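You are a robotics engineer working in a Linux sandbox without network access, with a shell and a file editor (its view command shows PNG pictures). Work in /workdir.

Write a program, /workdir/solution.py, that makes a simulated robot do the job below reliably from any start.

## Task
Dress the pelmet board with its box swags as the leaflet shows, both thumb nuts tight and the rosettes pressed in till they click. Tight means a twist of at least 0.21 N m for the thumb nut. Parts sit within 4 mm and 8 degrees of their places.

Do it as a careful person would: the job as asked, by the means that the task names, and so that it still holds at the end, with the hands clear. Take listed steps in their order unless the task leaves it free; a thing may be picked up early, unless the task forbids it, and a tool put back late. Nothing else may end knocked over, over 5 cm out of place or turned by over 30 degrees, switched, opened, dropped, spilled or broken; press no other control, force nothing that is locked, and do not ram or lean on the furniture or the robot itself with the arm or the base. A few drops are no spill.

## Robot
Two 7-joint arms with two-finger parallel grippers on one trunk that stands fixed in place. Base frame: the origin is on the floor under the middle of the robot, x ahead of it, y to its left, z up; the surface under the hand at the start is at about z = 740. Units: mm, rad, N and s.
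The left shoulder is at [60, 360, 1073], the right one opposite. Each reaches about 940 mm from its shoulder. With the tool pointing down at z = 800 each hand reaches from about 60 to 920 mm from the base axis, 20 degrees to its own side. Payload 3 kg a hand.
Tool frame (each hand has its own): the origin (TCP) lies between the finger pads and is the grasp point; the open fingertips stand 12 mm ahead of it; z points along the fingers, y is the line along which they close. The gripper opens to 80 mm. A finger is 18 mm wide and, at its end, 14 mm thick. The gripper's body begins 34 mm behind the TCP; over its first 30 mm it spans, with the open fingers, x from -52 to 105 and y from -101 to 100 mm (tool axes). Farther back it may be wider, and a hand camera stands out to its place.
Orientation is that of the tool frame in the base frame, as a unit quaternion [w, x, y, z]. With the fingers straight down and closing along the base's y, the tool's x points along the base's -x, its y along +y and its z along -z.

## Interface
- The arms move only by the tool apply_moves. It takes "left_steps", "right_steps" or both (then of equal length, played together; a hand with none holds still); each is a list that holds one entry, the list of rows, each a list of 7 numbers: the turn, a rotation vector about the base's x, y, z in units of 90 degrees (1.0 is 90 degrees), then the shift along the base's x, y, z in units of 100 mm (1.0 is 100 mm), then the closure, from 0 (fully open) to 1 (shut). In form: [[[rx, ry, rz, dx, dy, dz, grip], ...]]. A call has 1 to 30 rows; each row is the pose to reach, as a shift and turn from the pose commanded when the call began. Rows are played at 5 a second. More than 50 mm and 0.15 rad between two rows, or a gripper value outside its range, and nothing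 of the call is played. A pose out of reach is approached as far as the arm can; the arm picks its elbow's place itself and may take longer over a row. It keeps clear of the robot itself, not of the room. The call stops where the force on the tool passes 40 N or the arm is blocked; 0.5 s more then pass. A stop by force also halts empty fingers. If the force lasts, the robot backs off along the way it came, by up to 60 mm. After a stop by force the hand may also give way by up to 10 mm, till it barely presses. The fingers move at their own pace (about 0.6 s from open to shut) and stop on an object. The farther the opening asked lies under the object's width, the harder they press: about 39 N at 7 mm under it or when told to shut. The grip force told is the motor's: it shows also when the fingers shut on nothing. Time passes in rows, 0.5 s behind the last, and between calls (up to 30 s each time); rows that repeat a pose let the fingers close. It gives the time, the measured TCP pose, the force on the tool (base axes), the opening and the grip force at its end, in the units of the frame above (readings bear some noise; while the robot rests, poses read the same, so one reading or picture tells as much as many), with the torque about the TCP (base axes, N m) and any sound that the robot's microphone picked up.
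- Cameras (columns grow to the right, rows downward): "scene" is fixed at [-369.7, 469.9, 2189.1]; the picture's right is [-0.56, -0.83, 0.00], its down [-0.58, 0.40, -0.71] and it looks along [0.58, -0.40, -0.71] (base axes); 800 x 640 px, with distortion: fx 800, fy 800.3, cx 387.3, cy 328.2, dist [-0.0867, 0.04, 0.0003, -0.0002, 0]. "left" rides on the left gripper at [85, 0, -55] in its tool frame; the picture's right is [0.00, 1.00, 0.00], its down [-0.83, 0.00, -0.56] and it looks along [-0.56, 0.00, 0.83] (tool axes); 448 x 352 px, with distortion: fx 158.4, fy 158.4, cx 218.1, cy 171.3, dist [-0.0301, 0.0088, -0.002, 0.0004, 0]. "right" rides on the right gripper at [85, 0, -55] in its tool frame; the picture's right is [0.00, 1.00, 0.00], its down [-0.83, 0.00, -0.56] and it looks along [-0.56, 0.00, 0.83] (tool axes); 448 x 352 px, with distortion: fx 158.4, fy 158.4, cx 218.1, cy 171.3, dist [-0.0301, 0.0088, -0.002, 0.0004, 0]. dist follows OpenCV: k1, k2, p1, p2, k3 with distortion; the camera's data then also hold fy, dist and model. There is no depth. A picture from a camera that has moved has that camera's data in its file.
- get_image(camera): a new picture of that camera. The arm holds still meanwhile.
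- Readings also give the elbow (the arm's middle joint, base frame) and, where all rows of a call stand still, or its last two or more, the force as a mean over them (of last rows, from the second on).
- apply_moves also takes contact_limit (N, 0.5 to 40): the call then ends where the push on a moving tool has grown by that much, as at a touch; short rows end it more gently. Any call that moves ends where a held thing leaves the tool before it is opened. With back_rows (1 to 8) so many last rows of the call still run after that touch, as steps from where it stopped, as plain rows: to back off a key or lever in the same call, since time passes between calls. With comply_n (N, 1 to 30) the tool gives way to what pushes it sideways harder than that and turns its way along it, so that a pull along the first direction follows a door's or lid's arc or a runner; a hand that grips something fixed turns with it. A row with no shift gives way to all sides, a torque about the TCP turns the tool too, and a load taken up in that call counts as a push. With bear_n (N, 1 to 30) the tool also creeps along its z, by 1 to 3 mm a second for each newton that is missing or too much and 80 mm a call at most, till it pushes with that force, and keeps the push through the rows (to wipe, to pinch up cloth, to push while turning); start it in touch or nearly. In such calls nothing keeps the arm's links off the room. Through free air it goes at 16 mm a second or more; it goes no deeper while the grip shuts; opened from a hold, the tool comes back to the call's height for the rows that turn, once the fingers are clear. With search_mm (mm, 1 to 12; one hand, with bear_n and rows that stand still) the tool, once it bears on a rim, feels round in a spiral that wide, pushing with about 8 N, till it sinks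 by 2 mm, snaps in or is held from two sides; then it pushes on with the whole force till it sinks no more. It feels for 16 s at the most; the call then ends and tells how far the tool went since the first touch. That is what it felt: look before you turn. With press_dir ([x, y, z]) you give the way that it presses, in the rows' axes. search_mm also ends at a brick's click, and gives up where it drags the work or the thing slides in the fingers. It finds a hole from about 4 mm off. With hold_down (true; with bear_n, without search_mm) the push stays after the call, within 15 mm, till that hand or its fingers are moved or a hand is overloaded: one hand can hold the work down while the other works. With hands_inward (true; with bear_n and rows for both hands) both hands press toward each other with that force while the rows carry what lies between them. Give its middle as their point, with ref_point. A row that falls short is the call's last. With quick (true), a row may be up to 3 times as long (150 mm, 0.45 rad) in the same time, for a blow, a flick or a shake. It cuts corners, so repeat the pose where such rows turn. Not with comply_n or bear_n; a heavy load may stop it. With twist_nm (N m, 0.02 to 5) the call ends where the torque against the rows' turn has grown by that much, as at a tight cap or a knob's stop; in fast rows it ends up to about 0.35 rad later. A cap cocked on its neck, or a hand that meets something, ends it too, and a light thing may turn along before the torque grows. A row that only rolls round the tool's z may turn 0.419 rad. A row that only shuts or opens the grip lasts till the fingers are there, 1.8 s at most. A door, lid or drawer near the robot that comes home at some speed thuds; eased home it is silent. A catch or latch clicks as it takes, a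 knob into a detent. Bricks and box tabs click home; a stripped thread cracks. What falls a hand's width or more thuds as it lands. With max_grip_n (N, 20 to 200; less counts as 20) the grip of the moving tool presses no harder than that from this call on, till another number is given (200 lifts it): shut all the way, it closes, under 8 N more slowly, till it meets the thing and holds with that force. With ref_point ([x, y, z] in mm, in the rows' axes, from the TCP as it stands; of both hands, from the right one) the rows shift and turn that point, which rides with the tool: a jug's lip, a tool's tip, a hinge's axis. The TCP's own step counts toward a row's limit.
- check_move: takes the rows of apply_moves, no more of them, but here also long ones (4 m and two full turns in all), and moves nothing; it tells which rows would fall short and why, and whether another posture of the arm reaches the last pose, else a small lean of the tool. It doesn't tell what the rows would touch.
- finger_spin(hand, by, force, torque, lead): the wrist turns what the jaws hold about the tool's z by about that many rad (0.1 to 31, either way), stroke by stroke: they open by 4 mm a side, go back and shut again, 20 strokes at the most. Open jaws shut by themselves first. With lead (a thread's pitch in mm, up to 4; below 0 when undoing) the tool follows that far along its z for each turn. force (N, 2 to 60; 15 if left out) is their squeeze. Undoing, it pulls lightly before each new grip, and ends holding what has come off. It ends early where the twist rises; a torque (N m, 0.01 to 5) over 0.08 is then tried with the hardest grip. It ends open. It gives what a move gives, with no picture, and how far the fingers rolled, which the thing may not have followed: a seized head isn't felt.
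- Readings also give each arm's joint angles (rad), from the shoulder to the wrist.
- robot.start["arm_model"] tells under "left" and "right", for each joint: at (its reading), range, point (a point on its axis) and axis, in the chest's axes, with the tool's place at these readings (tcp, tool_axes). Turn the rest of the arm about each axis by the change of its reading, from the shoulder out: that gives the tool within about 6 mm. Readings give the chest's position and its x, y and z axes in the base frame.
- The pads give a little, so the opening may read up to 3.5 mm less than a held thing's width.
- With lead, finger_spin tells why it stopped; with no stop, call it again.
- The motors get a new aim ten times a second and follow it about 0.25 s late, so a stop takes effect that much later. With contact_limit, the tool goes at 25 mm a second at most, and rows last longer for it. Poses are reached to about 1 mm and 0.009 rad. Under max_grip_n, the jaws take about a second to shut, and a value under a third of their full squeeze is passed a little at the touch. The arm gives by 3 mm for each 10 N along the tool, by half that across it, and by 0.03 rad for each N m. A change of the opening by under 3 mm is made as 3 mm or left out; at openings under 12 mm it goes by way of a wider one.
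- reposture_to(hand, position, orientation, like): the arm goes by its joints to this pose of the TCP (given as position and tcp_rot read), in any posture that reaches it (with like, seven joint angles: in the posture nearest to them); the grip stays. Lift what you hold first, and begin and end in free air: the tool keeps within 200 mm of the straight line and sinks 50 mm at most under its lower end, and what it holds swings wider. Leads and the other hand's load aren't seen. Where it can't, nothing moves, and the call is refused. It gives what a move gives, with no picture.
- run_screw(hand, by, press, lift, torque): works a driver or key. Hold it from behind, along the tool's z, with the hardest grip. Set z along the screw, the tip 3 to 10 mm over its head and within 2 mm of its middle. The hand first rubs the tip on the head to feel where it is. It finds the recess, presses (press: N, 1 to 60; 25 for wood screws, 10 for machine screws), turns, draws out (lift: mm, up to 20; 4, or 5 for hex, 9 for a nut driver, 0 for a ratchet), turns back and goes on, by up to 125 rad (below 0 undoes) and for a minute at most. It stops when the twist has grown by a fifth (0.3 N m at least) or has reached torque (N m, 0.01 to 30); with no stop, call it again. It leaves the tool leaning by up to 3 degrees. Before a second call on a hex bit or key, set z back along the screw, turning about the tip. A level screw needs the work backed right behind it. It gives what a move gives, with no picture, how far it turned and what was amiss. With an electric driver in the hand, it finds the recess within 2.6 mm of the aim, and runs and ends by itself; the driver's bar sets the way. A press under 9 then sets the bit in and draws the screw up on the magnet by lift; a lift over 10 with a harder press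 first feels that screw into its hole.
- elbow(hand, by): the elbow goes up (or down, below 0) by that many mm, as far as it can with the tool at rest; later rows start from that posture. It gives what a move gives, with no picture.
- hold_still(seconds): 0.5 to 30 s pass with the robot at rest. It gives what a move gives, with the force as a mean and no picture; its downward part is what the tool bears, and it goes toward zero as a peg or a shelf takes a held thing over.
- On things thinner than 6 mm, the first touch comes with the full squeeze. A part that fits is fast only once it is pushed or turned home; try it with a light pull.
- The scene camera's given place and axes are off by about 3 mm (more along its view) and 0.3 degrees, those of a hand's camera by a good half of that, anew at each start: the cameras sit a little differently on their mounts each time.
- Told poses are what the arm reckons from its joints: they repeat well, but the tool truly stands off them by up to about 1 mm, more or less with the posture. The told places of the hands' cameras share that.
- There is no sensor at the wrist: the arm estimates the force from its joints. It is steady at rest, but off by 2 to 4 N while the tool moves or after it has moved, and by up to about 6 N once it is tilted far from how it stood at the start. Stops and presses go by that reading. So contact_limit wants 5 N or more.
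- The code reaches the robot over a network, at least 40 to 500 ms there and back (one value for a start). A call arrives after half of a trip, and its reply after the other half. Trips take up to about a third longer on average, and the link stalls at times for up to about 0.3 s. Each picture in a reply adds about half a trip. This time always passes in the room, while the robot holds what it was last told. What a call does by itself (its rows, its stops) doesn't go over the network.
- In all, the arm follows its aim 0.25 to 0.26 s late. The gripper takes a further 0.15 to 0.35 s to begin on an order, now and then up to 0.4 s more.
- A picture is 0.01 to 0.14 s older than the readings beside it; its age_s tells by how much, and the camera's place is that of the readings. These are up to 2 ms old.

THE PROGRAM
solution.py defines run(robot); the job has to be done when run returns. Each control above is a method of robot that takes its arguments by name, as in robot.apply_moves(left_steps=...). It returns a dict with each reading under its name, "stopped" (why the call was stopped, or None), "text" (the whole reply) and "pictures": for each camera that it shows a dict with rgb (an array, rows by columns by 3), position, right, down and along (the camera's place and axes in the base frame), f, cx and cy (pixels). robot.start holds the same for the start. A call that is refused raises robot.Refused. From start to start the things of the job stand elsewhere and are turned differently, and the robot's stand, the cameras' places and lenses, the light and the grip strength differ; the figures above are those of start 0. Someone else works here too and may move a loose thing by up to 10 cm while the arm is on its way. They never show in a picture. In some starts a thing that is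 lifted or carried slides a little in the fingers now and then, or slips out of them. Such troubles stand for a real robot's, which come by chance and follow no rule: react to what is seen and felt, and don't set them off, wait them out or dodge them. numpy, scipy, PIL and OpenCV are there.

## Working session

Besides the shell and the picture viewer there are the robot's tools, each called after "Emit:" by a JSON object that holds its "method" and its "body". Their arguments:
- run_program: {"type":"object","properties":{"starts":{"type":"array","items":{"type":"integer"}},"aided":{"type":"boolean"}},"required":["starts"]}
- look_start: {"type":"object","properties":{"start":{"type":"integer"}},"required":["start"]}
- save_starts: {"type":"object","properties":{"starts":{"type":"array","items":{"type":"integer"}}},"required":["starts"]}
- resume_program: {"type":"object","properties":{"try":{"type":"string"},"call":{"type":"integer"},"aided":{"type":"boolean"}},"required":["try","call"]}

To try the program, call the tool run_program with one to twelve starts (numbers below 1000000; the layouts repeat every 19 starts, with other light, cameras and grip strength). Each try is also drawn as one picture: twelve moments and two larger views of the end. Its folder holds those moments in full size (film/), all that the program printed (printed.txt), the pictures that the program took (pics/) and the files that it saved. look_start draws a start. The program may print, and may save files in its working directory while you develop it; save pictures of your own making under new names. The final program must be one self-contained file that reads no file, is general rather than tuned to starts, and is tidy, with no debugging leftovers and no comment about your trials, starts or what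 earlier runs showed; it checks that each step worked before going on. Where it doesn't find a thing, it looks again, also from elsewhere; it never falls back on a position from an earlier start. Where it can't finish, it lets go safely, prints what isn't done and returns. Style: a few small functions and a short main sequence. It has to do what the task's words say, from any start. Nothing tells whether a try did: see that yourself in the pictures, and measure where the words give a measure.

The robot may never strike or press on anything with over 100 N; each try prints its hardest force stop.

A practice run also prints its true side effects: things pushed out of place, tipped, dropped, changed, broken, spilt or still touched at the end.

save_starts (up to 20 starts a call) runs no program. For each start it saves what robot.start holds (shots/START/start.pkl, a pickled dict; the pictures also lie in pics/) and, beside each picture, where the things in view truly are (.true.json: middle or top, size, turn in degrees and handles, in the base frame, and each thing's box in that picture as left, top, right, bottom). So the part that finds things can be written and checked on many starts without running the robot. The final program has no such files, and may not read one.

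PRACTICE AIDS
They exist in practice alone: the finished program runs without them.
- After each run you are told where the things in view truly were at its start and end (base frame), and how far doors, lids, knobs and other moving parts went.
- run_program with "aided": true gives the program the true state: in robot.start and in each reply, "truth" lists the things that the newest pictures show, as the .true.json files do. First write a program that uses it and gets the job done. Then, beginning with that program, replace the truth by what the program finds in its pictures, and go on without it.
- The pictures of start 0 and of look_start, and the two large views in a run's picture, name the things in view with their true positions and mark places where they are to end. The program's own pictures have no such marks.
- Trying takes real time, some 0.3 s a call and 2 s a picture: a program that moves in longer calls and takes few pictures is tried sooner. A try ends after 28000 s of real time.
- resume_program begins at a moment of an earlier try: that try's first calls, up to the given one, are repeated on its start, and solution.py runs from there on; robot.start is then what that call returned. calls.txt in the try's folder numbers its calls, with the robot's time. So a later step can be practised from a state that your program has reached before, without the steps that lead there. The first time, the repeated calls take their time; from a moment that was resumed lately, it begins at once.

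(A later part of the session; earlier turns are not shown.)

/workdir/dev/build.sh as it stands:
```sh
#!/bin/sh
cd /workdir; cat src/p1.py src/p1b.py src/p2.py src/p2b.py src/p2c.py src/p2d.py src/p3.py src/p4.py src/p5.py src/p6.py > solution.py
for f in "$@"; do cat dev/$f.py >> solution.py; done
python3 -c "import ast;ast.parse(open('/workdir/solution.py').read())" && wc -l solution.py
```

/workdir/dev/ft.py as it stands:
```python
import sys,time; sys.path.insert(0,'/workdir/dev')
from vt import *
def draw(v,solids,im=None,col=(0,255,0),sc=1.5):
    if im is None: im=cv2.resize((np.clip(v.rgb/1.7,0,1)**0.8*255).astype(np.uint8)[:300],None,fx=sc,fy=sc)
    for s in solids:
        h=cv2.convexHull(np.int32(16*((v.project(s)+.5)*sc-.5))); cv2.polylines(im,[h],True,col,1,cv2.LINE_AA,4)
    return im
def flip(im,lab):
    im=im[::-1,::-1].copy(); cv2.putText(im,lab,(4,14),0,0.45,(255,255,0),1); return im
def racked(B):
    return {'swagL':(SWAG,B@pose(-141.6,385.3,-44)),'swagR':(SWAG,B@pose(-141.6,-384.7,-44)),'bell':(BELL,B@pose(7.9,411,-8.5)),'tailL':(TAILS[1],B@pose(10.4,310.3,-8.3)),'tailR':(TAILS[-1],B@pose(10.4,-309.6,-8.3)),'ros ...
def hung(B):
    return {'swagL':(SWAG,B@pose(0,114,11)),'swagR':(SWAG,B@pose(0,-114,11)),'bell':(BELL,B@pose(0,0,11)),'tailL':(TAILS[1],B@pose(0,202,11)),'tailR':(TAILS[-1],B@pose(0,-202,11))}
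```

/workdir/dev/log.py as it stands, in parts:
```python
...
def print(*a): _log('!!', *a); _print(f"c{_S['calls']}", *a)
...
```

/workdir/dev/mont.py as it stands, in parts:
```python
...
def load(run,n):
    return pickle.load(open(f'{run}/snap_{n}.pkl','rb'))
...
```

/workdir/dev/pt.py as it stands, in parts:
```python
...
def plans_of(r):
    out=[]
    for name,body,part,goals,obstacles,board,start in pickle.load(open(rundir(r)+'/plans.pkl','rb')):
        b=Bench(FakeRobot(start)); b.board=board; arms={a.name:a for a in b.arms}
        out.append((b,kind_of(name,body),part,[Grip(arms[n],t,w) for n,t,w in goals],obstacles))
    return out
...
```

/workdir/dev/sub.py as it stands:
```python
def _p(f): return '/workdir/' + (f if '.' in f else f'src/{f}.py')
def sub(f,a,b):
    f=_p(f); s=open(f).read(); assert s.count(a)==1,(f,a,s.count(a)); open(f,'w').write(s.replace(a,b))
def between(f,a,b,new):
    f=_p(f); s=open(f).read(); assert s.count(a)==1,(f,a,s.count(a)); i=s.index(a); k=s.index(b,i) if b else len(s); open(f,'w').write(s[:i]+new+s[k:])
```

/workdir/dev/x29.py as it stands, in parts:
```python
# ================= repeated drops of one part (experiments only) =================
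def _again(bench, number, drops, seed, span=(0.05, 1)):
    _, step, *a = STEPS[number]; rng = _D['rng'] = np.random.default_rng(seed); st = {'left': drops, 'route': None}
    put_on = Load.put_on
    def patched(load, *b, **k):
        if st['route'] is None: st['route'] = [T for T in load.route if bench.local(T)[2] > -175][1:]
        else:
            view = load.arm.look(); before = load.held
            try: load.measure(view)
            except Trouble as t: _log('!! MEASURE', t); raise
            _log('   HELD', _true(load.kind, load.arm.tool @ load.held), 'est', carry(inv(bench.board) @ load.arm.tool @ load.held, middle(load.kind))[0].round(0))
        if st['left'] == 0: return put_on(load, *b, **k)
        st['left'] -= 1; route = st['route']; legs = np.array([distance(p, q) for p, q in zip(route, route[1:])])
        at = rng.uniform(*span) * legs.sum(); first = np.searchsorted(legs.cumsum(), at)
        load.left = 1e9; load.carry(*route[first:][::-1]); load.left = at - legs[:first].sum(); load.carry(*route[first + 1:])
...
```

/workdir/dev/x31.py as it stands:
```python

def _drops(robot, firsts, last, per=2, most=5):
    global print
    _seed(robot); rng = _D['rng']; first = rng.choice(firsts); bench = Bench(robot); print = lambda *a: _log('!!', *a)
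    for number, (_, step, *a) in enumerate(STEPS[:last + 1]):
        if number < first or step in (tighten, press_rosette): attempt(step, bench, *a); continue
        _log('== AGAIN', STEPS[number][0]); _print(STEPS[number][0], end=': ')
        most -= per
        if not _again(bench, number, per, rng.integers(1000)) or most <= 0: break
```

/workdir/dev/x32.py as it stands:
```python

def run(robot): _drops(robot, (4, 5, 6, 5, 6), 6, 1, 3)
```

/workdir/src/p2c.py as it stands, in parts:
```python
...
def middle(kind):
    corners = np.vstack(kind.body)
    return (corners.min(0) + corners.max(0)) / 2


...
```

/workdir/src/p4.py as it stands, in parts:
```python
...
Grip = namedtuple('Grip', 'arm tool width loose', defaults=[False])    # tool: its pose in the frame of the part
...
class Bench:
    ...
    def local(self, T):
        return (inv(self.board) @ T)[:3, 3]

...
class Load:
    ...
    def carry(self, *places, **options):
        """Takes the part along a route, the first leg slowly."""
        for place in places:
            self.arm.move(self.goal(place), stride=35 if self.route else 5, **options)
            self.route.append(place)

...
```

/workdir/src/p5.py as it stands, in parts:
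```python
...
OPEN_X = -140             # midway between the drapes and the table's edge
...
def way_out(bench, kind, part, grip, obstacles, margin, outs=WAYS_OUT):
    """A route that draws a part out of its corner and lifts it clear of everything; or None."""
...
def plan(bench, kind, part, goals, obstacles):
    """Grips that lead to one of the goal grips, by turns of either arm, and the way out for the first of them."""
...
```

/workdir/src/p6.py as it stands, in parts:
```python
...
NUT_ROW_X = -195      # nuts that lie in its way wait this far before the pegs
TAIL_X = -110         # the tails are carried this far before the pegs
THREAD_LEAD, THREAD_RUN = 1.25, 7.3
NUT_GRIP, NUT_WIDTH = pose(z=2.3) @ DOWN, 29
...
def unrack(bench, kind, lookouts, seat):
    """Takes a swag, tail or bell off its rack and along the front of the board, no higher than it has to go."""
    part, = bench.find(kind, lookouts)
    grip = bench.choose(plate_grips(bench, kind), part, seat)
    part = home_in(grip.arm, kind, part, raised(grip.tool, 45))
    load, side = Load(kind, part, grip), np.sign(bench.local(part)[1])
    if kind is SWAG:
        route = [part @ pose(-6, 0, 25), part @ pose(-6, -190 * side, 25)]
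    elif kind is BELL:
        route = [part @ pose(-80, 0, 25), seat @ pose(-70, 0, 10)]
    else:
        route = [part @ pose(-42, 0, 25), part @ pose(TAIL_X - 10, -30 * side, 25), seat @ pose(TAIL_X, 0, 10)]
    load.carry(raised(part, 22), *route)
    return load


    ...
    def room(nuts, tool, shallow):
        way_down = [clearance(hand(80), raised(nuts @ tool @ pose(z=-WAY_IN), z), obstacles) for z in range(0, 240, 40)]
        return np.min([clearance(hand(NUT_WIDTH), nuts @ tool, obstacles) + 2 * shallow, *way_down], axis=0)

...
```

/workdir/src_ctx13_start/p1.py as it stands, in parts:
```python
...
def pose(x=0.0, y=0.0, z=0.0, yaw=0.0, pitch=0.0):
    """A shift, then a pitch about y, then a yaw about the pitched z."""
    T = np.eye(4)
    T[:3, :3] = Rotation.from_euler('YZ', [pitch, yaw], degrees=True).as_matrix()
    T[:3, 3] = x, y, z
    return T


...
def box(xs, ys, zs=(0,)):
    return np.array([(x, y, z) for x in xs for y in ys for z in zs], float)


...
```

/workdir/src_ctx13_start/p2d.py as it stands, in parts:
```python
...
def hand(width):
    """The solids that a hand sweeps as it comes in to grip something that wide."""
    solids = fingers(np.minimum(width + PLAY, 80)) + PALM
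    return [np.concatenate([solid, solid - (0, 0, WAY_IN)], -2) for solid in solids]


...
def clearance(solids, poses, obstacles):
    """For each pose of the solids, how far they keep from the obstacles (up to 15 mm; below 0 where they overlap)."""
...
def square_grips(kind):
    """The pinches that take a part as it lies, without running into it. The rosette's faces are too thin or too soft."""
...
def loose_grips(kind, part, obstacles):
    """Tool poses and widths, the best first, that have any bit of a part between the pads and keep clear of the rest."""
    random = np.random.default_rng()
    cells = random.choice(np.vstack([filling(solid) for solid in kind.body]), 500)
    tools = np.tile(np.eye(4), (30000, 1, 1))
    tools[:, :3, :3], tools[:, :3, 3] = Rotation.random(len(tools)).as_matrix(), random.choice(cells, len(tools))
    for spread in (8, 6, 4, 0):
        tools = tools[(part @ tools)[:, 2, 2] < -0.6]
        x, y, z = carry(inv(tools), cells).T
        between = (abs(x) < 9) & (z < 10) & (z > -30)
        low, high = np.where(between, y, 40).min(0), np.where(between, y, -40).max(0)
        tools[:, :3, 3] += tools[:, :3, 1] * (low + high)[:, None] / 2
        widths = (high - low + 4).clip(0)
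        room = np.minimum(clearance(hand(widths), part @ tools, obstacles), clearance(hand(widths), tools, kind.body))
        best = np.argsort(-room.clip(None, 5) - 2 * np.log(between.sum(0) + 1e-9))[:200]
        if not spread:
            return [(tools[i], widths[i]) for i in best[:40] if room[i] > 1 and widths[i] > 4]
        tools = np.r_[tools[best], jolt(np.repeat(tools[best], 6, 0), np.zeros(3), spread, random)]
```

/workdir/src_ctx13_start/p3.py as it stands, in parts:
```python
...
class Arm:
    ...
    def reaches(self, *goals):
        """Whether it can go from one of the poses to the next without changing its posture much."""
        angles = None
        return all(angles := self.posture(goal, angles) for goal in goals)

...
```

Emit:
{"method": "run_program", "body": {"starts": [0,1,2,3,4,5,6,7,8,9,10,12], "aided": true}}

```text
start 0: the program ran to its end; ended at 459 s after 196 calls; force stops 0; side effects: none; picture: runs/065_start0/film.png
truly, at the start (base frame, mm): sample swag middle [587.0, 235.0, 815.0], turned -90.0 degrees; sample swag middle [587.0, -535.0, 815.0], turned -90.0 degrees; pleated tail middle [733.0, 160.0, 832.0], turned -90.0 degrees; pleated tail middle [733.0, -460.0, 832.0], turned -90.0 degrees; fabric bell middle [732.0, 260.0, 858.0], turned -90.0 degrees; cover strip middle [647.0, -173.0, 756.0], turned -90.0 degrees; thumb nut middle [576.0, -149.0, 747.0], turned -62.0 degrees; gold rosette middle [760.0, -554.0, 814.0], turned -90.0 degrees; thumb nut middle [548.0, -91.0, 747.0], turned -84.0 degrees; gold rosette middle [760.0, -626.0, 814.0], turned -90.0 degrees
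truly, at the end (base frame, mm): sample swag middle [727.0, -36.0, 870.0], turned -90.0 degrees; sample swag middle [727.0, -265.0, 870.0], turned -90.0 degrees; pleated tail middle [627.0, 13.0, 786.0], turned 23.0 degrees; pleated tail middle [688.0, -344.0, 748.0], turned 2.0 degrees; fabric bell middle [732.0, 260.0, 858.0], turned -90.0 degrees; cover strip middle [598.0, -174.0, 756.0], turned -89.0 degrees; thumb nut middle [543.0, -300.0, 747.0], turned -68.0 degrees; gold rosette middle [760.0, -554.0, 814.0], turned -90.0 degrees; thumb nut middle [543.0, -50.0, 747.0], turned -66.0 degrees
X -110 at [-55. 203.] -> [-105.  163. -147.] up [ 1.   0.2 -0. ] X -110 the tail lies out of reach
X -80 at [ -94. -280.] -> [ -48. -193. -178.] up [-1.   0.1  0.2] LOOSE

start 1: the program ran to its end; ended at 458 s after 197 calls; force stops 0; side effects: none; picture: runs/065_start1/film.png
truly, at the start (base frame, mm): sample swag middle [587.0, 235.0, 815.0], turned -90.0 degrees; sample swag middle [587.0, -535.0, 815.0], turned -90.0 degrees; pleated tail middle [733.0, 160.0, 832.0], turned -90.0 degrees; pleated tail middle [733.0, -460.0, 832.0], turned -90.0 degrees; fabric bell middle [732.0, 260.0, 858.0], turned -90.0 degrees; cover strip middle [665.0, -131.0, 756.0], turned -95.0 degrees; thumb nut middle [560.0, -51.0, 747.0], turned -120.0 degrees; gold rosette middle [760.0, -554.0, 814.0], turned -90.0 degrees; thumb nut middle [583.0, -154.0, 747.0], turned -87.0 degrees; gold rosette middle [760.0, -626.0, 814.0], turned -90.0 degrees
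truly, at the end (base frame, mm): sample swag middle [727.0, -37.0, 870.0], turned -90.0 degrees; sample swag middle [727.0, -265.0, 870.0], turned -90.0 degrees; pleated tail middle [659.0, -82.0, 825.0], turned 90.0 degrees; pleated tail middle [692.0, -267.0, 772.0], turned -61.0 degrees; fabric bell middle [732.0, 260.0, 858.0], turned -90.0 degrees; cover strip middle [598.0, -130.0, 756.0], turned -91.0 degrees; thumb nut middle [542.0, -7.0, 747.0], turned -119.0 degrees; gold rosette middle [760.0, -554.0, 814.0], turned -90.0 degrees; thumb nut middle [542.0, -257.0, 747.0], turned -87.0 degrees; gold rosette middle [760.0, -626.0, 814.0], turned -90.0 degrees; pelmet leaflet middle [1069.0, -150.0, 973.0], turned -90.0 degrees
X -80 at [-94. 228.] -> [ -82.   68. -103.] up [ 0. -0. -1.] X -80 the tail lies out of reach
X -110 at [ -56. -202.] -> [ -48. -117. -149.] up [ 0.  1. -0.] X -110 the tail lies out of reach

start 2: the program ran to its end; ended at 474 s after 183 calls; force stops 0; side effects: none; picture: runs/065_start2/film.png
truly, at the start (base frame, mm): sample swag middle [587.0, 235.0, 815.0], turned -90.0 degrees; sample swag middle [587.0, -535.0, 815.0], turned -90.0 degrees; pleated tail middle [733.0, 160.0, 832.0], turned -90.0 degrees; pleated tail middle [733.0, -460.0, 832.0], turned -90.0 degrees; fabric bell middle [732.0, 260.0, 858.0], turned -90.0 degrees; cover strip middle [650.0, -170.0, 756.0], turned -90.0 degrees; thumb nut middle [586.0, -142.0, 747.0], turned -96.0 degrees; gold rosette middle [761.0, -554.0, 814.0], turned -90.0 degrees; thumb nut middle [573.0, -209.0, 747.0], turned -102.0 degrees; gold rosette middle [761.0, -626.0, 814.0], turned -90.0 degrees
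truly, at the end (base frame, mm): sample swag middle [727.0, -35.0, 870.0], turned -90.0 degrees; sample swag middle [727.0, -264.0, 870.0], turned -90.0 degrees; pleated tail middle [707.0, 90.0, 768.0], turned -154.0 degrees; pleated tail middle [703.0, -361.0, 769.0], turned -34.0 degrees; fabric bell middle [732.0, 260.0, 858.0], turned -90.0 degrees; cover strip middle [599.0, -171.0, 756.0], turned -90.0 degrees; thumb nut middle [543.0, -45.0, 747.0], turned -97.0 degrees; gold rosette middle [761.0, -554.0, 814.0], turned -90.0 degrees; thumb nut middle [543.0, -294.0, 747.0], turned -111.0 degrees
X -110 at [-98. 291.] -> [ -30.  241. -155.] up [-0.2  1.   0.1] X -110 the tail lies out of reach
X -80 at [ -94. -280.] -> [ -35. -212. -153.] up [-0.1  1.   0.2] X -80 the tail lies out of reach

start 3: the program ran to its end; ended at 437 s after 180 calls; force stops 0; side effects: none; picture: runs/065_start3/film.png
truly, at the start (base frame, mm): sample swag middle [587.0, 235.0, 815.0], turned -90.0 degrees; sample swag middle [587.0, -535.0, 815.0], turned -90.0 degrees; pleated tail middle [733.0, 160.0, 832.0], turned -90.0 degrees; pleated tail middle [733.0, -460.0, 832.0], turned -90.0 degrees; fabric bell middle [732.0, 260.0, 858.0], turned -90.0 degrees; cover strip middle [657.0, -127.0, 756.0], turned -90.0 degrees; thumb nut middle [576.0, -159.0, 747.0], turned -100.0 degrees; gold rosette middle [760.0, -554.0, 814.0], turned -90.0 degrees; thumb nut middle [569.0, -102.0, 747.0], turned -119.0 degrees; gold rosette middle [760.0, -626.0, 814.0], turned -90.0 degrees
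truly, at the end (base frame, mm): sample swag middle [727.0, -36.0, 870.0], turned -90.0 degrees; sample swag middle [727.0, -265.0, 870.0], turned -90.0 degrees; pleated tail middle [678.0, 96.0, 772.0], turned -123.0 degrees; pleated tail middle [733.0, -460.0, 832.0], turned -90.0 degrees; fabric bell middle [732.0, 260.0, 858.0], turned -90.0 degrees; cover strip middle [600.0, -126.0, 756.0], turned -90.0 degrees; thumb nut middle [542.0, -251.0, 747.0], turned -100.0 degrees; gold rosette middle [760.0, -554.0, 814.0], turned -90.0 degrees; thumb nut middle [543.0, -1.0, 747.0], turned -89.0 degrees; gold rosette middle [760.0, -626.0, 814.0], turned -90.0 degrees
X -80 at [-94. 201.] -> [ -61.  248. -152.] up [ 0.  1. -0.] X -80 the tail lies out of reach
X -110 at [  -3. -309.] -> [  -7. -309.  -84.] up [ 0. -0.  1.] LOOSE

start 4: the program ran to its end; ended at 455 s after 191 calls; force stops 0; side effects: none; picture: runs/065_start4/film.png
truly, at the start (base frame, mm): sample swag middle [587.0, 235.0, 815.0], turned -90.0 degrees; sample swag middle [587.0, -535.0, 815.0], turned -90.0 degrees; pleated tail middle [733.0, 160.0, 832.0], turned -90.0 degrees; pleated tail middle [733.0, -460.0, 832.0], turned -90.0 degrees; fabric bell middle [732.0, 260.0, 858.0], turned -90.0 degrees; cover strip middle [667.0, -142.0, 756.0], turned -99.0 degrees; thumb nut middle [555.0, -64.0, 747.0], turned -104.0 degrees; gold rosette middle [760.0, -554.0, 814.0], turned -90.0 degrees; thumb nut middle [551.0, -140.0, 747.0], turned -95.0 degrees; gold rosette middle [760.0, -626.0, 814.0], turned -90.0 degrees
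truly, at the end (base frame, mm): sample swag middle [727.0, -36.0, 870.0], turned -90.0 degrees; sample swag middle [727.0, -264.0, 870.0], turned -90.0 degrees; pleated tail middle [661.0, -49.0, 772.0], turned -122.0 degrees; pleated tail middle [690.0, -371.0, 748.0], turned -15.0 degrees; fabric bell middle [732.0, 260.0, 858.0], turned -90.0 degrees; cover strip middle [599.0, -141.0, 756.0], turned -90.0 degrees; thumb nut middle [543.0, -18.0, 747.0], turned -105.0 degrees; gold rosette middle [760.0, -554.0, 814.0], turned -90.0 degrees; thumb nut middle [542.0, -269.0, 747.0], turned -95.0 degrees; gold rosette middle [760.0, -626.0, 814.0], turned -90.0 degrees
X -80 at [-94. 201.] -> [ -79.  102. -150.] up [-0.  1. -0.] X -80 the tail lies out of reach
X -110 at [-124. -280.] -> [ -46. -216. -175.] up [-0.9  0.3  0.4] X -110 the tail lies out of reach

start 5: the program ran to its end; ended at 478 s after 183 calls; force stops 0; side effects: none; picture: runs/065_start5/film.png
truly, at the start (base frame, mm): sample swag middle [587.0, 235.0, 815.0], turned -90.0 degrees; sample swag middle [587.0, -535.0, 815.0], turned -90.0 degrees; pleated tail middle [733.0, 160.0, 832.0], turned -90.0 degrees; pleated tail middle [733.0, -460.0, 832.0], turned -90.0 degrees; fabric bell middle [732.0, 260.0, 858.0], turned -90.0 degrees; cover strip middle [641.0, -157.0, 756.0], turned -87.0 degrees; thumb nut middle [552.0, -100.0, 747.0], turned -100.0 degrees; gold rosette middle [760.0, -554.0, 814.0], turned -90.0 degrees; thumb nut middle [552.0, -173.0, 747.0], turned -115.0 degrees; gold rosette middle [760.0, -626.0, 814.0], turned -90.0 degrees
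truly, at the end (base frame, mm): sample swag middle [727.0, -36.0, 870.0], turned -90.0 degrees; sample swag middle [727.0, -265.0, 870.0], turned -90.0 degrees; pleated tail middle [674.0, -41.0, 772.0], turned -106.0 degrees; pleated tail middle [657.0, -353.0, 748.0], turned -19.0 degrees; fabric bell middle [732.0, 260.0, 858.0], turned -90.0 degrees; cover strip middle [598.0, -157.0, 756.0], turned -90.0 degrees; thumb nut middle [544.0, -31.0, 747.0], turned -100.0 degrees; gold rosette middle [760.0, -554.0, 814.0], turned -90.0 degrees; thumb nut middle [542.0, -281.0, 747.0], turned -114.0 degrees; gold rosette middle [760.0, -626.0, 814.0], turned -90.0 degrees
X -80 at [-56. 203.] -> [ -66.  109. -151.] up [ 0.  1. -0.] X -80 the tail lies out of reach
X -110 at [-124. -280.] -> [ -77. -201. -178.] up [-1.   0.1  0.2] LOOSE

start 6: the program ran to its end; ended at 458 s after 187 calls; force stops 0; side effects: none; picture: runs/065_start6/film.png
truly, at the start (base frame, mm): sample swag middle [587.0, 235.0, 815.0], turned -90.0 degrees; sample swag middle [587.0, -535.0, 815.0], turned -90.0 degrees; pleated tail middle [733.0, 160.0, 832.0], turned -90.0 degrees; pleated tail middle [733.0, -460.0, 832.0], turned -90.0 degrees; fabric bell middle [732.0, 260.0, 858.0], turned -90.0 degrees; cover strip middle [679.0, -151.0, 756.0], turned -88.0 degrees; thumb nut middle [558.0, -123.0, 747.0], turned -122.0 degrees; gold rosette middle [760.0, -554.0, 814.0], turned -90.0 degrees; thumb nut middle [561.0, -233.0, 747.0], turned -81.0 degrees; gold rosette middle [760.0, -626.0, 814.0], turned -90.0 degrees
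truly, at the end (base frame, mm): sample swag middle [727.0, -35.0, 870.0], turned -90.0 degrees; sample swag middle [727.0, -265.0, 870.0], turned -90.0 degrees; pleated tail middle [676.0, 83.0, 771.0], turned -94.0 degrees; pleated tail middle [652.0, -359.0, 748.0], turned -35.0 degrees; fabric bell middle [732.0, 260.0, 858.0], turned -90.0 degrees; cover strip middle [599.0, -150.0, 756.0], turned -90.0 degrees; thumb nut middle [542.0, -25.0, 747.0], turned -122.0 degrees; gold rosette middle [760.0, -554.0, 814.0], turned -90.0 degrees; thumb nut middle [542.0, -275.0, 747.0], turned -81.0 degrees; gold rosette middle [760.0, -626.0, 814.0], turned -90.0 degrees
X -80 at [-94. 281.] -> [ -62.  235. -152.] up [0.  1.  0.1] LOOSE
X -110 at [-124. -202.] -> [ -84. -207. -174.] up [-1.   0.   0.3] LOOSE

start 7: the program ran to its end; ended at 462 s after 198 calls; force stops 0; side effects: none; picture: runs/065_start7/film.png
truly, at the start (base frame, mm): sample swag middle [587.0, 235.0, 815.0], turned -90.0 degrees; sample swag middle [587.0, -535.0, 815.0], turned -90.0 degrees; pleated tail middle [733.0, 160.0, 832.0], turned -90.0 degrees; pleated tail middle [733.0, -460.0, 832.0], turned -90.0 degrees; fabric bell middle [732.0, 260.0, 858.0], turned -90.0 degrees; cover strip middle [650.0, -135.0, 756.0], turned -86.0 degrees; thumb nut middle [554.0, -52.0, 747.0], turned -74.0 degrees; gold rosette middle [760.0, -554.0, 814.0], turned -90.0 degrees; thumb nut middle [550.0, -140.0, 747.0], turned -80.0 degrees; gold rosette middle [760.0, -626.0, 814.0], turned -90.0 degrees; pelmet leaflet middle [1068.0, -148.0, 973.0], turned -90.0 degrees
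truly, at the end (base frame, mm): sample swag middle [727.0, -35.0, 870.0], turned -90.0 degrees; sample swag middle [727.0, -265.0, 870.0], turned -90.0 degrees; pleated tail middle [656.0, 95.0, 753.0], turned -170.0 degrees; pleated tail middle [682.0, -266.0, 831.0], turned 130.0 degrees; fabric bell middle [732.0, 260.0, 858.0], turned -90.0 degrees; cover strip middle [600.0, -135.0, 756.0], turned -90.0 degrees; thumb nut middle [542.0, -11.0, 747.0], turned -67.0 degrees; gold rosette middle [760.0, -554.0, 814.0], turned -90.0 degrees; thumb nut middle [542.0, -261.0, 747.0], turned -79.0 degrees; gold rosette middle [760.0, -626.0, 814.0], turned -90.0 degrees; pelmet leaflet middle [1068.0, -148.0, 973.0], turned -90.0 degrees
X -110 at [-123.  282.] -> [ -81.  245. -174.] up [-1.  -0.   0.3] LOOSE
X -80 at [ -94. -278.] -> [ -57. -115.  -94.] up [-0.   0.4 -0.9] X -80 the tail lies out of reach

start 8: the program ran to its end; ended at 467 s after 193 calls; force stops 0; side effects: none; picture: runs/065_start8/film.png
truly, at the start (base frame, mm): sample swag middle [587.0, 235.0, 815.0], turned -90.0 degrees; sample swag middle [587.0, -535.0, 815.0], turned -90.0 degrees; pleated tail middle [733.0, 160.0, 832.0], turned -90.0 degrees; pleated tail middle [733.0, -460.0, 832.0], turned -90.0 degrees; fabric bell middle [732.0, 260.0, 858.0], turned -90.0 degrees; cover strip middle [645.0, -171.0, 756.0], turned -91.0 degrees; thumb nut middle [560.0, -121.0, 747.0], turned -105.0 degrees; gold rosette middle [760.0, -554.0, 814.0], turned -90.0 degrees; thumb nut middle [556.0, -189.0, 747.0], turned -74.0 degrees; gold rosette middle [760.0, -626.0, 814.0], turned -90.0 degrees
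truly, at the end (base frame, mm): sample swag middle [727.0, -36.0, 870.0], turned -90.0 degrees; sample swag middle [727.0, -265.0, 870.0], turned -90.0 degrees; pleated tail middle [669.0, -17.0, 772.0], turned -102.0 degrees; pleated tail middle [669.0, -384.0, 771.0], turned -87.0 degrees; fabric bell middle [732.0, 260.0, 858.0], turned -90.0 degrees; cover strip middle [598.0, -171.0, 756.0], turned -91.0 degrees; thumb nut middle [541.0, -48.0, 747.0], turned -114.0 degrees; gold rosette middle [760.0, -554.0, 814.0], turned -90.0 degrees; thumb nut middle [542.0, -297.0, 747.0], turned -66.0 degrees
X -80 at [-56. 202.] -> [ -69.  133. -147.] up [ 0.1  1.  -0. ] X -80 the tail lies out of reach
X -110 at [-125. -282.] -> [ -68. -234. -153.] up [-0.   1.   0.1] X -110 the tail lies out of reach

start 9: the program ran to its end; ended at 455 s after 196 calls; force stops 0; side effects: none; picture: runs/065_start9/film.png
truly, at the start (base frame, mm): sample swag middle [587.0, 235.0, 815.0], turned -90.0 degrees; sample swag middle [587.0, -535.0, 815.0], turned -90.0 degrees; pleated tail middle [733.0, 160.0, 832.0], turned -90.0 degrees; pleated tail middle [733.0, -460.0, 832.0], turned -90.0 degrees; fabric bell middle [732.0, 260.0, 858.0], turned -90.0 degrees; cover strip middle [685.0, -147.0, 756.0], turned -89.0 degrees; thumb nut middle [598.0, -89.0, 747.0], turned -63.0 degrees; gold rosette middle [761.0, -554.0, 814.0], turned -90.0 degrees; thumb nut middle [617.0, -241.0, 747.0], turned -79.0 degrees; gold rosette middle [761.0, -626.0, 814.0], turned -90.0 degrees
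truly, at the end (base frame, mm): sample swag middle [726.0, -36.0, 870.0], turned -90.0 degrees; sample swag middle [726.0, -265.0, 870.0], turned -90.0 degrees; pleated tail middle [661.0, -21.0, 772.0], turned -119.0 degrees; pleated tail middle [669.0, -267.0, 828.0], turned 112.0 degrees; fabric bell middle [732.0, 260.0, 858.0], turned -90.0 degrees; cover strip middle [598.0, -148.0, 756.0], turned -89.0 degrees; thumb nut middle [543.0, -22.0, 747.0], turned -69.0 degrees; gold rosette middle [761.0, -554.0, 814.0], turned -90.0 degrees; thumb nut middle [541.0, -272.0, 747.0], turned -38.0 degrees; gold rosette middle [761.0, -626.0, 814.0], turned -90.0 degrees; pelmet leaflet middle [1069.0, -150.0, 973.0], turned -90.0 degrees
X -110 at [-56. 202.] -> [ -78.  129. -151.] up [-0.  1. -0.] LOOSE
X -80 at [ -94. -202.] -> [ -72. -116.  -98.] up [-0.   0.6 -0.8] X -80 the tail lies out of reach

start 10: the program ran to its end; ended at 476 s after 182 calls; force stops 0; side effects: none; picture: runs/065_start10/film.png
truly, at the start (base frame, mm): sample swag middle [587.0, 235.0, 815.0], turned -90.0 degrees; sample swag middle [587.0, -535.0, 815.0], turned -90.0 degrees; pleated tail middle [733.0, 160.0, 832.0], turned -90.0 degrees; pleated tail middle [733.0, -460.0, 832.0], turned -90.0 degrees; fabric bell middle [732.0, 260.0, 858.0], turned -90.0 degrees; cover strip middle [641.0, -142.0, 756.0], turned -89.0 degrees; thumb nut middle [546.0, -117.0, 747.0], turned -81.0 degrees; gold rosette middle [760.0, -554.0, 814.0], turned -90.0 degrees; thumb nut middle [577.0, -243.0, 747.0], turned -85.0 degrees; gold rosette middle [760.0, -626.0, 814.0], turned -90.0 degrees
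truly, at the end (base frame, mm): sample swag middle [727.0, -36.0, 870.0], turned -90.0 degrees; sample swag middle [727.0, -265.0, 870.0], turned -90.0 degrees; pleated tail middle [652.0, -9.0, 785.0], turned 10.0 degrees; pleated tail middle [726.0, -333.0, 748.0], turned 33.0 degrees; fabric bell middle [732.0, 260.0, 858.0], turned -90.0 degrees; cover strip middle [600.0, -142.0, 756.0], turned -90.0 degrees; thumb nut middle [543.0, -17.0, 747.0], turned -81.0 degrees; gold rosette middle [760.0, -554.0, 814.0], turned -90.0 degrees; thumb nut middle [542.0, -267.0, 747.0], turned -85.0 degrees; gold rosette middle [760.0, -626.0, 814.0], turned -90.0 degrees
X -110 at [-79. 202.] -> [ -83.  140. -146.] up [ 0.9  0.3 -0.1] LOOSE
X -80 at [ -94. -280.] -> [  -9. -182. -177.] up [-1.   0.1  0.2] LOOSE

start 12: the program ran to its end; ended at 401 s after 177 calls; force stops 0; side effects: none; picture: runs/065_start12/film.png
truly, at the start (base frame, mm): sample swag middle [587.0, 235.0, 815.0], turned -90.0 degrees; sample swag middle [587.0, -535.0, 815.0], turned -90.0 degrees; pleated tail middle [733.0, 160.0, 832.0], turned -90.0 degrees; pleated tail middle [733.0, -460.0, 832.0], turned -90.0 degrees; fabric bell middle [732.0, 260.0, 858.0], turned -90.0 degrees; cover strip middle [676.0, -141.0, 756.0], turned -94.0 degrees; thumb nut middle [555.0, -13.0, 747.0], turned -107.0 degrees; gold rosette middle [760.0, -554.0, 814.0], turned -90.0 degrees; thumb nut middle [550.0, -263.0, 747.0], turned -116.0 degrees; gold rosette middle [760.0, -626.0, 814.0], turned -90.0 degrees
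truly, at the end (base frame, mm): sample swag middle [727.0, -37.0, 870.0], turned -90.0 degrees; sample swag middle [726.0, -265.0, 870.0], turned -90.0 degrees; pleated tail middle [680.0, -32.0, 772.0], turned -113.0 degrees; pleated tail middle [610.0, -317.0, 794.0], turned -109.0 degrees; fabric bell middle [732.0, 260.0, 858.0], turned -90.0 degrees; cover strip middle [599.0, -139.0, 756.0], turned -90.0 degrees; thumb nut middle [542.0, -17.0, 747.0], turned -113.0 degrees; gold rosette middle [760.0, -554.0, 814.0], turned -90.0 degrees; thumb nut middle [550.0, -263.0, 747.0], turned -116.0 degrees; gold rosette middle [760.0, -626.0, 814.0], turned -90.0 degrees
X -80 at [-56. 202.] -> [ -57.  118. -151.] up [ 0.  1. -0.] X -80 the tail lies out of reach
X -110 at [-124. -202.] -> [-129. -168. -131.] up [-0.1  1.   0. ] LOOSE
```

```bash
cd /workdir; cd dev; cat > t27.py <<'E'
import os; os.environ['OMP_NUM_THREADS']=os.environ['OPENBLAS_NUM_THREADS']='1'
from pt import *
CASES=[(f'{s}{"ab"[i]}',*p) for s in (0,1,2,3,4,5,6,7,8,9,10,12) for i,p in enumerate(plans_of(f'065_start{s}')) if (s,i)!=(3,1)]
def label(n,b,kind,part):
    L=inv(b.board)@part; return '%3s %s %s'%(n,carry(L,middle(kind))[0].round(0).astype(int),{0:'back' if L[2,0]<0 else 'face',1:'edge',2:'head'}[abs(L[2,:3]).argmax()])
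if __name__=='__main__':
  for n,b,kind,part,goals,obs in CASES[int(sys.argv[1])::2]:
    tools,widths,firm=square_grips(kind); free=clearance(hand(widths),part@tools,obs); ok=(free>1)&((part@tools)[:,2,2]<-0.3)
    L=loose_grips(kind,part,obs)
    into=box([OPEN_X-b.local(part@pose(*middle(kind)))[0]],(0,-50,50),(5,25))
    reach=[any(a.reaches(part@t) for a in b.arms) for t,w in L[:8]]
    outs=[any(way_out(b,kind,part,Grip(a,t,w,True),obs,1,into) for a in b.arms) for t,w in L[:8]]
    print(label(n,b,kind,part),'sq best %.0f n %d'%(free.max(),ok.sum()),'loose',len(L),'reach',sum(reach),'out',sum(outs),'self %.0f'%clearance(kind.body,part[None],obs)[0],flush=True)
E
cat > par.sh <<'E'
cd /workdir/dev; python3 $1 0 > /tmp/o0 2>&1 & python3 $1 1 > /tmp/o1 2>&1; wait; cat /tmp/o0 /tmp/o1 | sort -n | sed -E 's/ +/ /g; s/\.([] ])/\1/g'
E
time sh par.sh t27.py
```

```text
 0a [-105 163 -147] face sq best 9 n 19 loose 40 reach 8 out 0 self -10
 0b [ -48 -193 -178] back sq best -10 n 0 loose 25 reach 8 out 2 self -10
 1a [ -82 68 -103] head sq best 8 n 11 loose 40 reach 8 out 0 self -10
 1b [ -48 -117 -149] edge sq best -10 n 0 loose 40 reach 8 out 0 self -10
 2a [ -30 241 -155] edge sq best -10 n 0 loose 3 reach 3 out 0 self -10
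 2b [ -35 -212 -153] edge sq best -3 n 0 loose 40 reach 8 out 0 self -10
 3a [ -61 248 -152] edge sq best 1 n 1 loose 40 reach 8 out 0 self -10
 4a [ -79 102 -150] edge sq best 9 n 2 loose 40 reach 8 out 0 self -10
 4b [ -46 -216 -175] back sq best -10 n 0 loose 0 reach 0 out 0 self -10
 5a [ -66 109 -151] edge sq best -10 n 0 loose 40 reach 8 out 0 self -10
 5b [ -77 -201 -178] back sq best -10 n 0 loose 31 reach 8 out 3 self -10
 6a [ -62 235 -152] edge sq best -10 n 0 loose 40 reach 8 out 0 self -10
 6b [ -84 -207 -174] back sq best -3 n 0 loose 24 reach 8 out 0 self -10
 7a [ -81 245 -174] back sq best -10 n 0 loose 35 reach 8 out 5 self -10
 7b [ -57 -115 -94] head sq best 9 n 5 loose 40 reach 8 out 0 self -10
 8a [ -69 133 -147] edge sq best -2 n 0 loose 40 reach 8 out 0 self -10
 8b [ -68 -234 -153] edge sq best -10 n 0 loose 40 reach 7 out 1 self -10
 9a [ -78 129 -151] edge sq best 9 n 2 loose 40 reach 8 out 0 self -10
 9b [ -72 -116 -98] head sq best 8 n 16 loose 40 reach 8 out 0 self -10
10a [ -83 140 -146] face sq best 9 n 14 loose 40 reach 8 out 0 self -10
10b [ -9 -182 -177] back sq best -10 n 0 loose 27 reach 8 out 0 self -10
12a [ -57 118 -151] edge sq best -10 n 0 loose 38 reach 8 out 0 self -10
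12b [-129 -168 -131] edge sq best 9 n 45 loose 40 reach 8 out 0 self -10
real	1m52.362s
user	3m26.692s
sys	0m3.527s
```

```bash
cd /workdir; cd dev; python3 - <<'E'
from sub import *
sub('dev/t27.py',"def label(","CASES=[(n,b,k,p,g,[o for o in obs if not any(o.shape==s.shape and np.allclose(o,carry(p,s)) for s in k.body)]) for n,b,k,p,g,obs in CASES]\ndef label(")
sub('dev/t27.py',"""    print(label(n,b,kind,part),""","""    try: c,r=plan(b,kind,part,goals,obs); res='LOOSE' if c[0].loose else 'chain%d'%len(c)
    except Trouble: res='NONE'
    print(label(n,b,kind,part),res,""")
E
time sh par.sh t27.py
```

```text
 0a [-105 163 -147] face chain3 sq best 15 n 19 loose 40 reach 8 out 8 self -2
 0b [ -48 -193 -178] back LOOSE sq best -10 n 0 loose 15 reach 8 out 7 self -3
 1a [ -82 68 -103] head chain2 sq best 15 n 11 loose 40 reach 8 out 0 self -3
 1b [ -48 -117 -149] edge LOOSE sq best -10 n 0 loose 38 reach 8 out 3 self -1
 2a [ -30 241 -155] edge NONE sq best -10 n 0 loose 11 reach 8 out 0 self -3
 2b [ -35 -212 -153] edge LOOSE sq best -3 n 0 loose 40 reach 6 out 5 self -3
 3a [ -61 248 -152] edge chain3 sq best 1 n 1 loose 40 reach 8 out 8 self -2
 4a [ -79 102 -150] edge chain3 sq best 15 n 2 loose 40 reach 8 out 8 self -2
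 4b [ -46 -216 -175] back LOOSE sq best -10 n 0 loose 33 reach 8 out 0 self -3
 5a [ -66 109 -151] edge LOOSE sq best -10 n 0 loose 40 reach 8 out 8 self -2
 5b [ -77 -201 -178] back LOOSE sq best -10 n 0 loose 33 reach 8 out 7 self -3
 6a [ -62 235 -152] edge LOOSE sq best -10 n 0 loose 40 reach 8 out 8 self -1
 6b [ -84 -207 -174] back LOOSE sq best -3 n 0 loose 35 reach 8 out 2 self -3
 7a [ -81 245 -174] back LOOSE sq best -10 n 0 loose 40 reach 8 out 8 self -3
 7b [ -57 -115 -94] head chain2 sq best 13 n 5 loose 40 reach 8 out 0 self 0
 8a [ -69 133 -147] edge LOOSE sq best -2 n 0 loose 40 reach 8 out 8 self -3
 8b [ -68 -234 -153] edge LOOSE sq best -10 n 0 loose 40 reach 8 out 3 self -1
 9a [ -78 129 -151] edge chain3 sq best 10 n 2 loose 40 reach 8 out 8 self -2
 9b [ -72 -116 -98] head chain2 sq best 15 n 16 loose 40 reach 8 out 0 self -2
10a [ -83 140 -146] face chain3 sq best 15 n 14 loose 40 reach 8 out 8 self -2
10b [ -9 -182 -177] back LOOSE sq best -10 n 0 loose 21 reach 8 out 0 self -3
12a [ -57 118 -151] edge LOOSE sq best -10 n 0 loose 40 reach 8 out 7 self -2
12b [-129 -168 -131] edge chain2 sq best 15 n 45 loose 40 reach 8 out 4 self 1
real	2m54.633s
user	5m38.760s
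sys	0m5.916s
```

```bash
cd /workdir/dev; python3 - <<'E'
from sub import *
sub('p6',"route = [part @ pose(-42, 0, 25), part @ pose(TAIL_X - 10, -30 * side, 25), seat @ pose(TAIL_X, 0, 10)]","route = [part @ pose(-52, 0, 25)]")
sub('p6',"TAIL_X = -110         # the tails are carried this far before the pegs\n","")
sub('p2d',"""        best = np.argsort(-room.clip(None, 5) - 2 * np.log(between.sum(0) + 1e-9))[:200]""",
"""        askew = np.arccos(abs(tools[:, :3, 1]).max(1).clip(0, 1))
        best = np.argsort(8 * askew - 2 * room.clip(None, 3) - 2 * np.log(between.sum(0) + 1e-9))[:200]""")
sub('dev/x31.py',"span=(0.05, 1)","span=(0.05, 0.92)")
sub('dev/x31.py',"> -175][1:]","> -175][load.kind.name != 'tail':]")
E
cat > t28.py <<'E'
from t27 import *
for n,b,kind,part,goals,obs in CASES[int(sys.argv[1])::2]:
    if abs((inv(b.board)@part)[2,1])<0.7: continue
    try: c,r=plan(b,kind,part,goals,obs)
    except Trouble: print(label(n,b,kind,part),'NONE'); continue
    g=c[0]; W=inv(b.board)@part@g.tool
    print(label(n,b,kind,part),'L' if g.loose else len(c),'at',g.tool[:3,3].round(0),'close',g.tool[:3,1].round(1),'w %.0f'%g.width,'down',W[:3,2].round(1),'room %.0f'%clearance(hand(g.width),(part@g.tool)[None],obs)[0],flush=True)
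E
time sh par.sh t28.py
```

```text
 1b [ -48 -117 -149] edge L at [ -24 -31 -141] close [ 0 -0.7 0.7] w 31 down [ 0.5 0.6 -0.7] room 3
 2a [ -30 241 -155] edge NONE
 2b [ -35 -212 -153] edge L at [-35 -18 -17] close [0.2 0.6 0.8] w 61 down [ 0.4 -0.4 -0.9] room 4
 3a [ -61 248 -152] edge 3 at [-2 29 -5] close [ 0 0 -1] w 12 down [ 0.5 -0 -0.9] room 1
 4a [ -79 102 -150] edge 3 at [ 3 21 -5] close [ 0 0 -1] w 12 down [ 0.5 0 -0.9] room 12
 5a [ -66 109 -151] edge L at [ -31 8 -132] close [ 0.4 -0.1 -0.9] w 55 down [ 0.1 -0.1 -1 ] room 4
 6a [ -62 235 -152] edge L at [-29 23 -86] close [ 0.4 0.1 -0.9] w 55 down [ 0.1 0 -1 ] room 3
 8a [ -69 133 -147] edge L at [ -28 18 -142] close [ 1 0 -0.2] w 16 down [ 0.3 -0.4 -0.8] room 4
 8b [ -68 -234 -153] edge NONE
 9a [ -78 129 -151] edge 3 at [ 3 21 -5] close [ 0 0 -1] w 12 down [ 0.5 0 -0.9] room 6
12a [ -57 118 -151] edge L at [-28 21 -28] close [ 0.4 0.3 -0.9] w 66 down [ 0.6 0 -0.8] room 2
12b [-129 -168 -131] edge 2 at [ -29 -21 -134] close [1 0 0] w 10 down [-0.1 0 -1 ] room 15Traceback (most recent call last):
  File "<stdin>", line 7, in <module>
  File "/workdir/dev/sub.py", line 3, in sub
    f=_p(f); s=open(f).read(); assert s.count(a)==1,(f,a,s.count(a)); open(f,'w').write(s.replace(a,b))
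                                      ^^^^^^^^^^^^^
AssertionError: ('/workdir/dev/x31.py', 'span=(0.05, 1)', 0)

real	0m53.222s
user	1m13.118s
sys	0m1.414s
```

```bash
cd /workdir/dev; python3 - <<'E'
from sub import *
sub('dev/x29.py',"span=(0.05, 1)","span=(0.05, 0.92)")
sub('dev/x29.py',"> -175][1:]","> -175][load.kind.name != 'tail':]")
E
printf '\n\ndef run(robot): _drops(robot, (5, 6), 6, 1, 2)\n' > x32.py; cd ..; dev/build.sh log drop x29 x31 x32
```

```text
1681 solution.py
```

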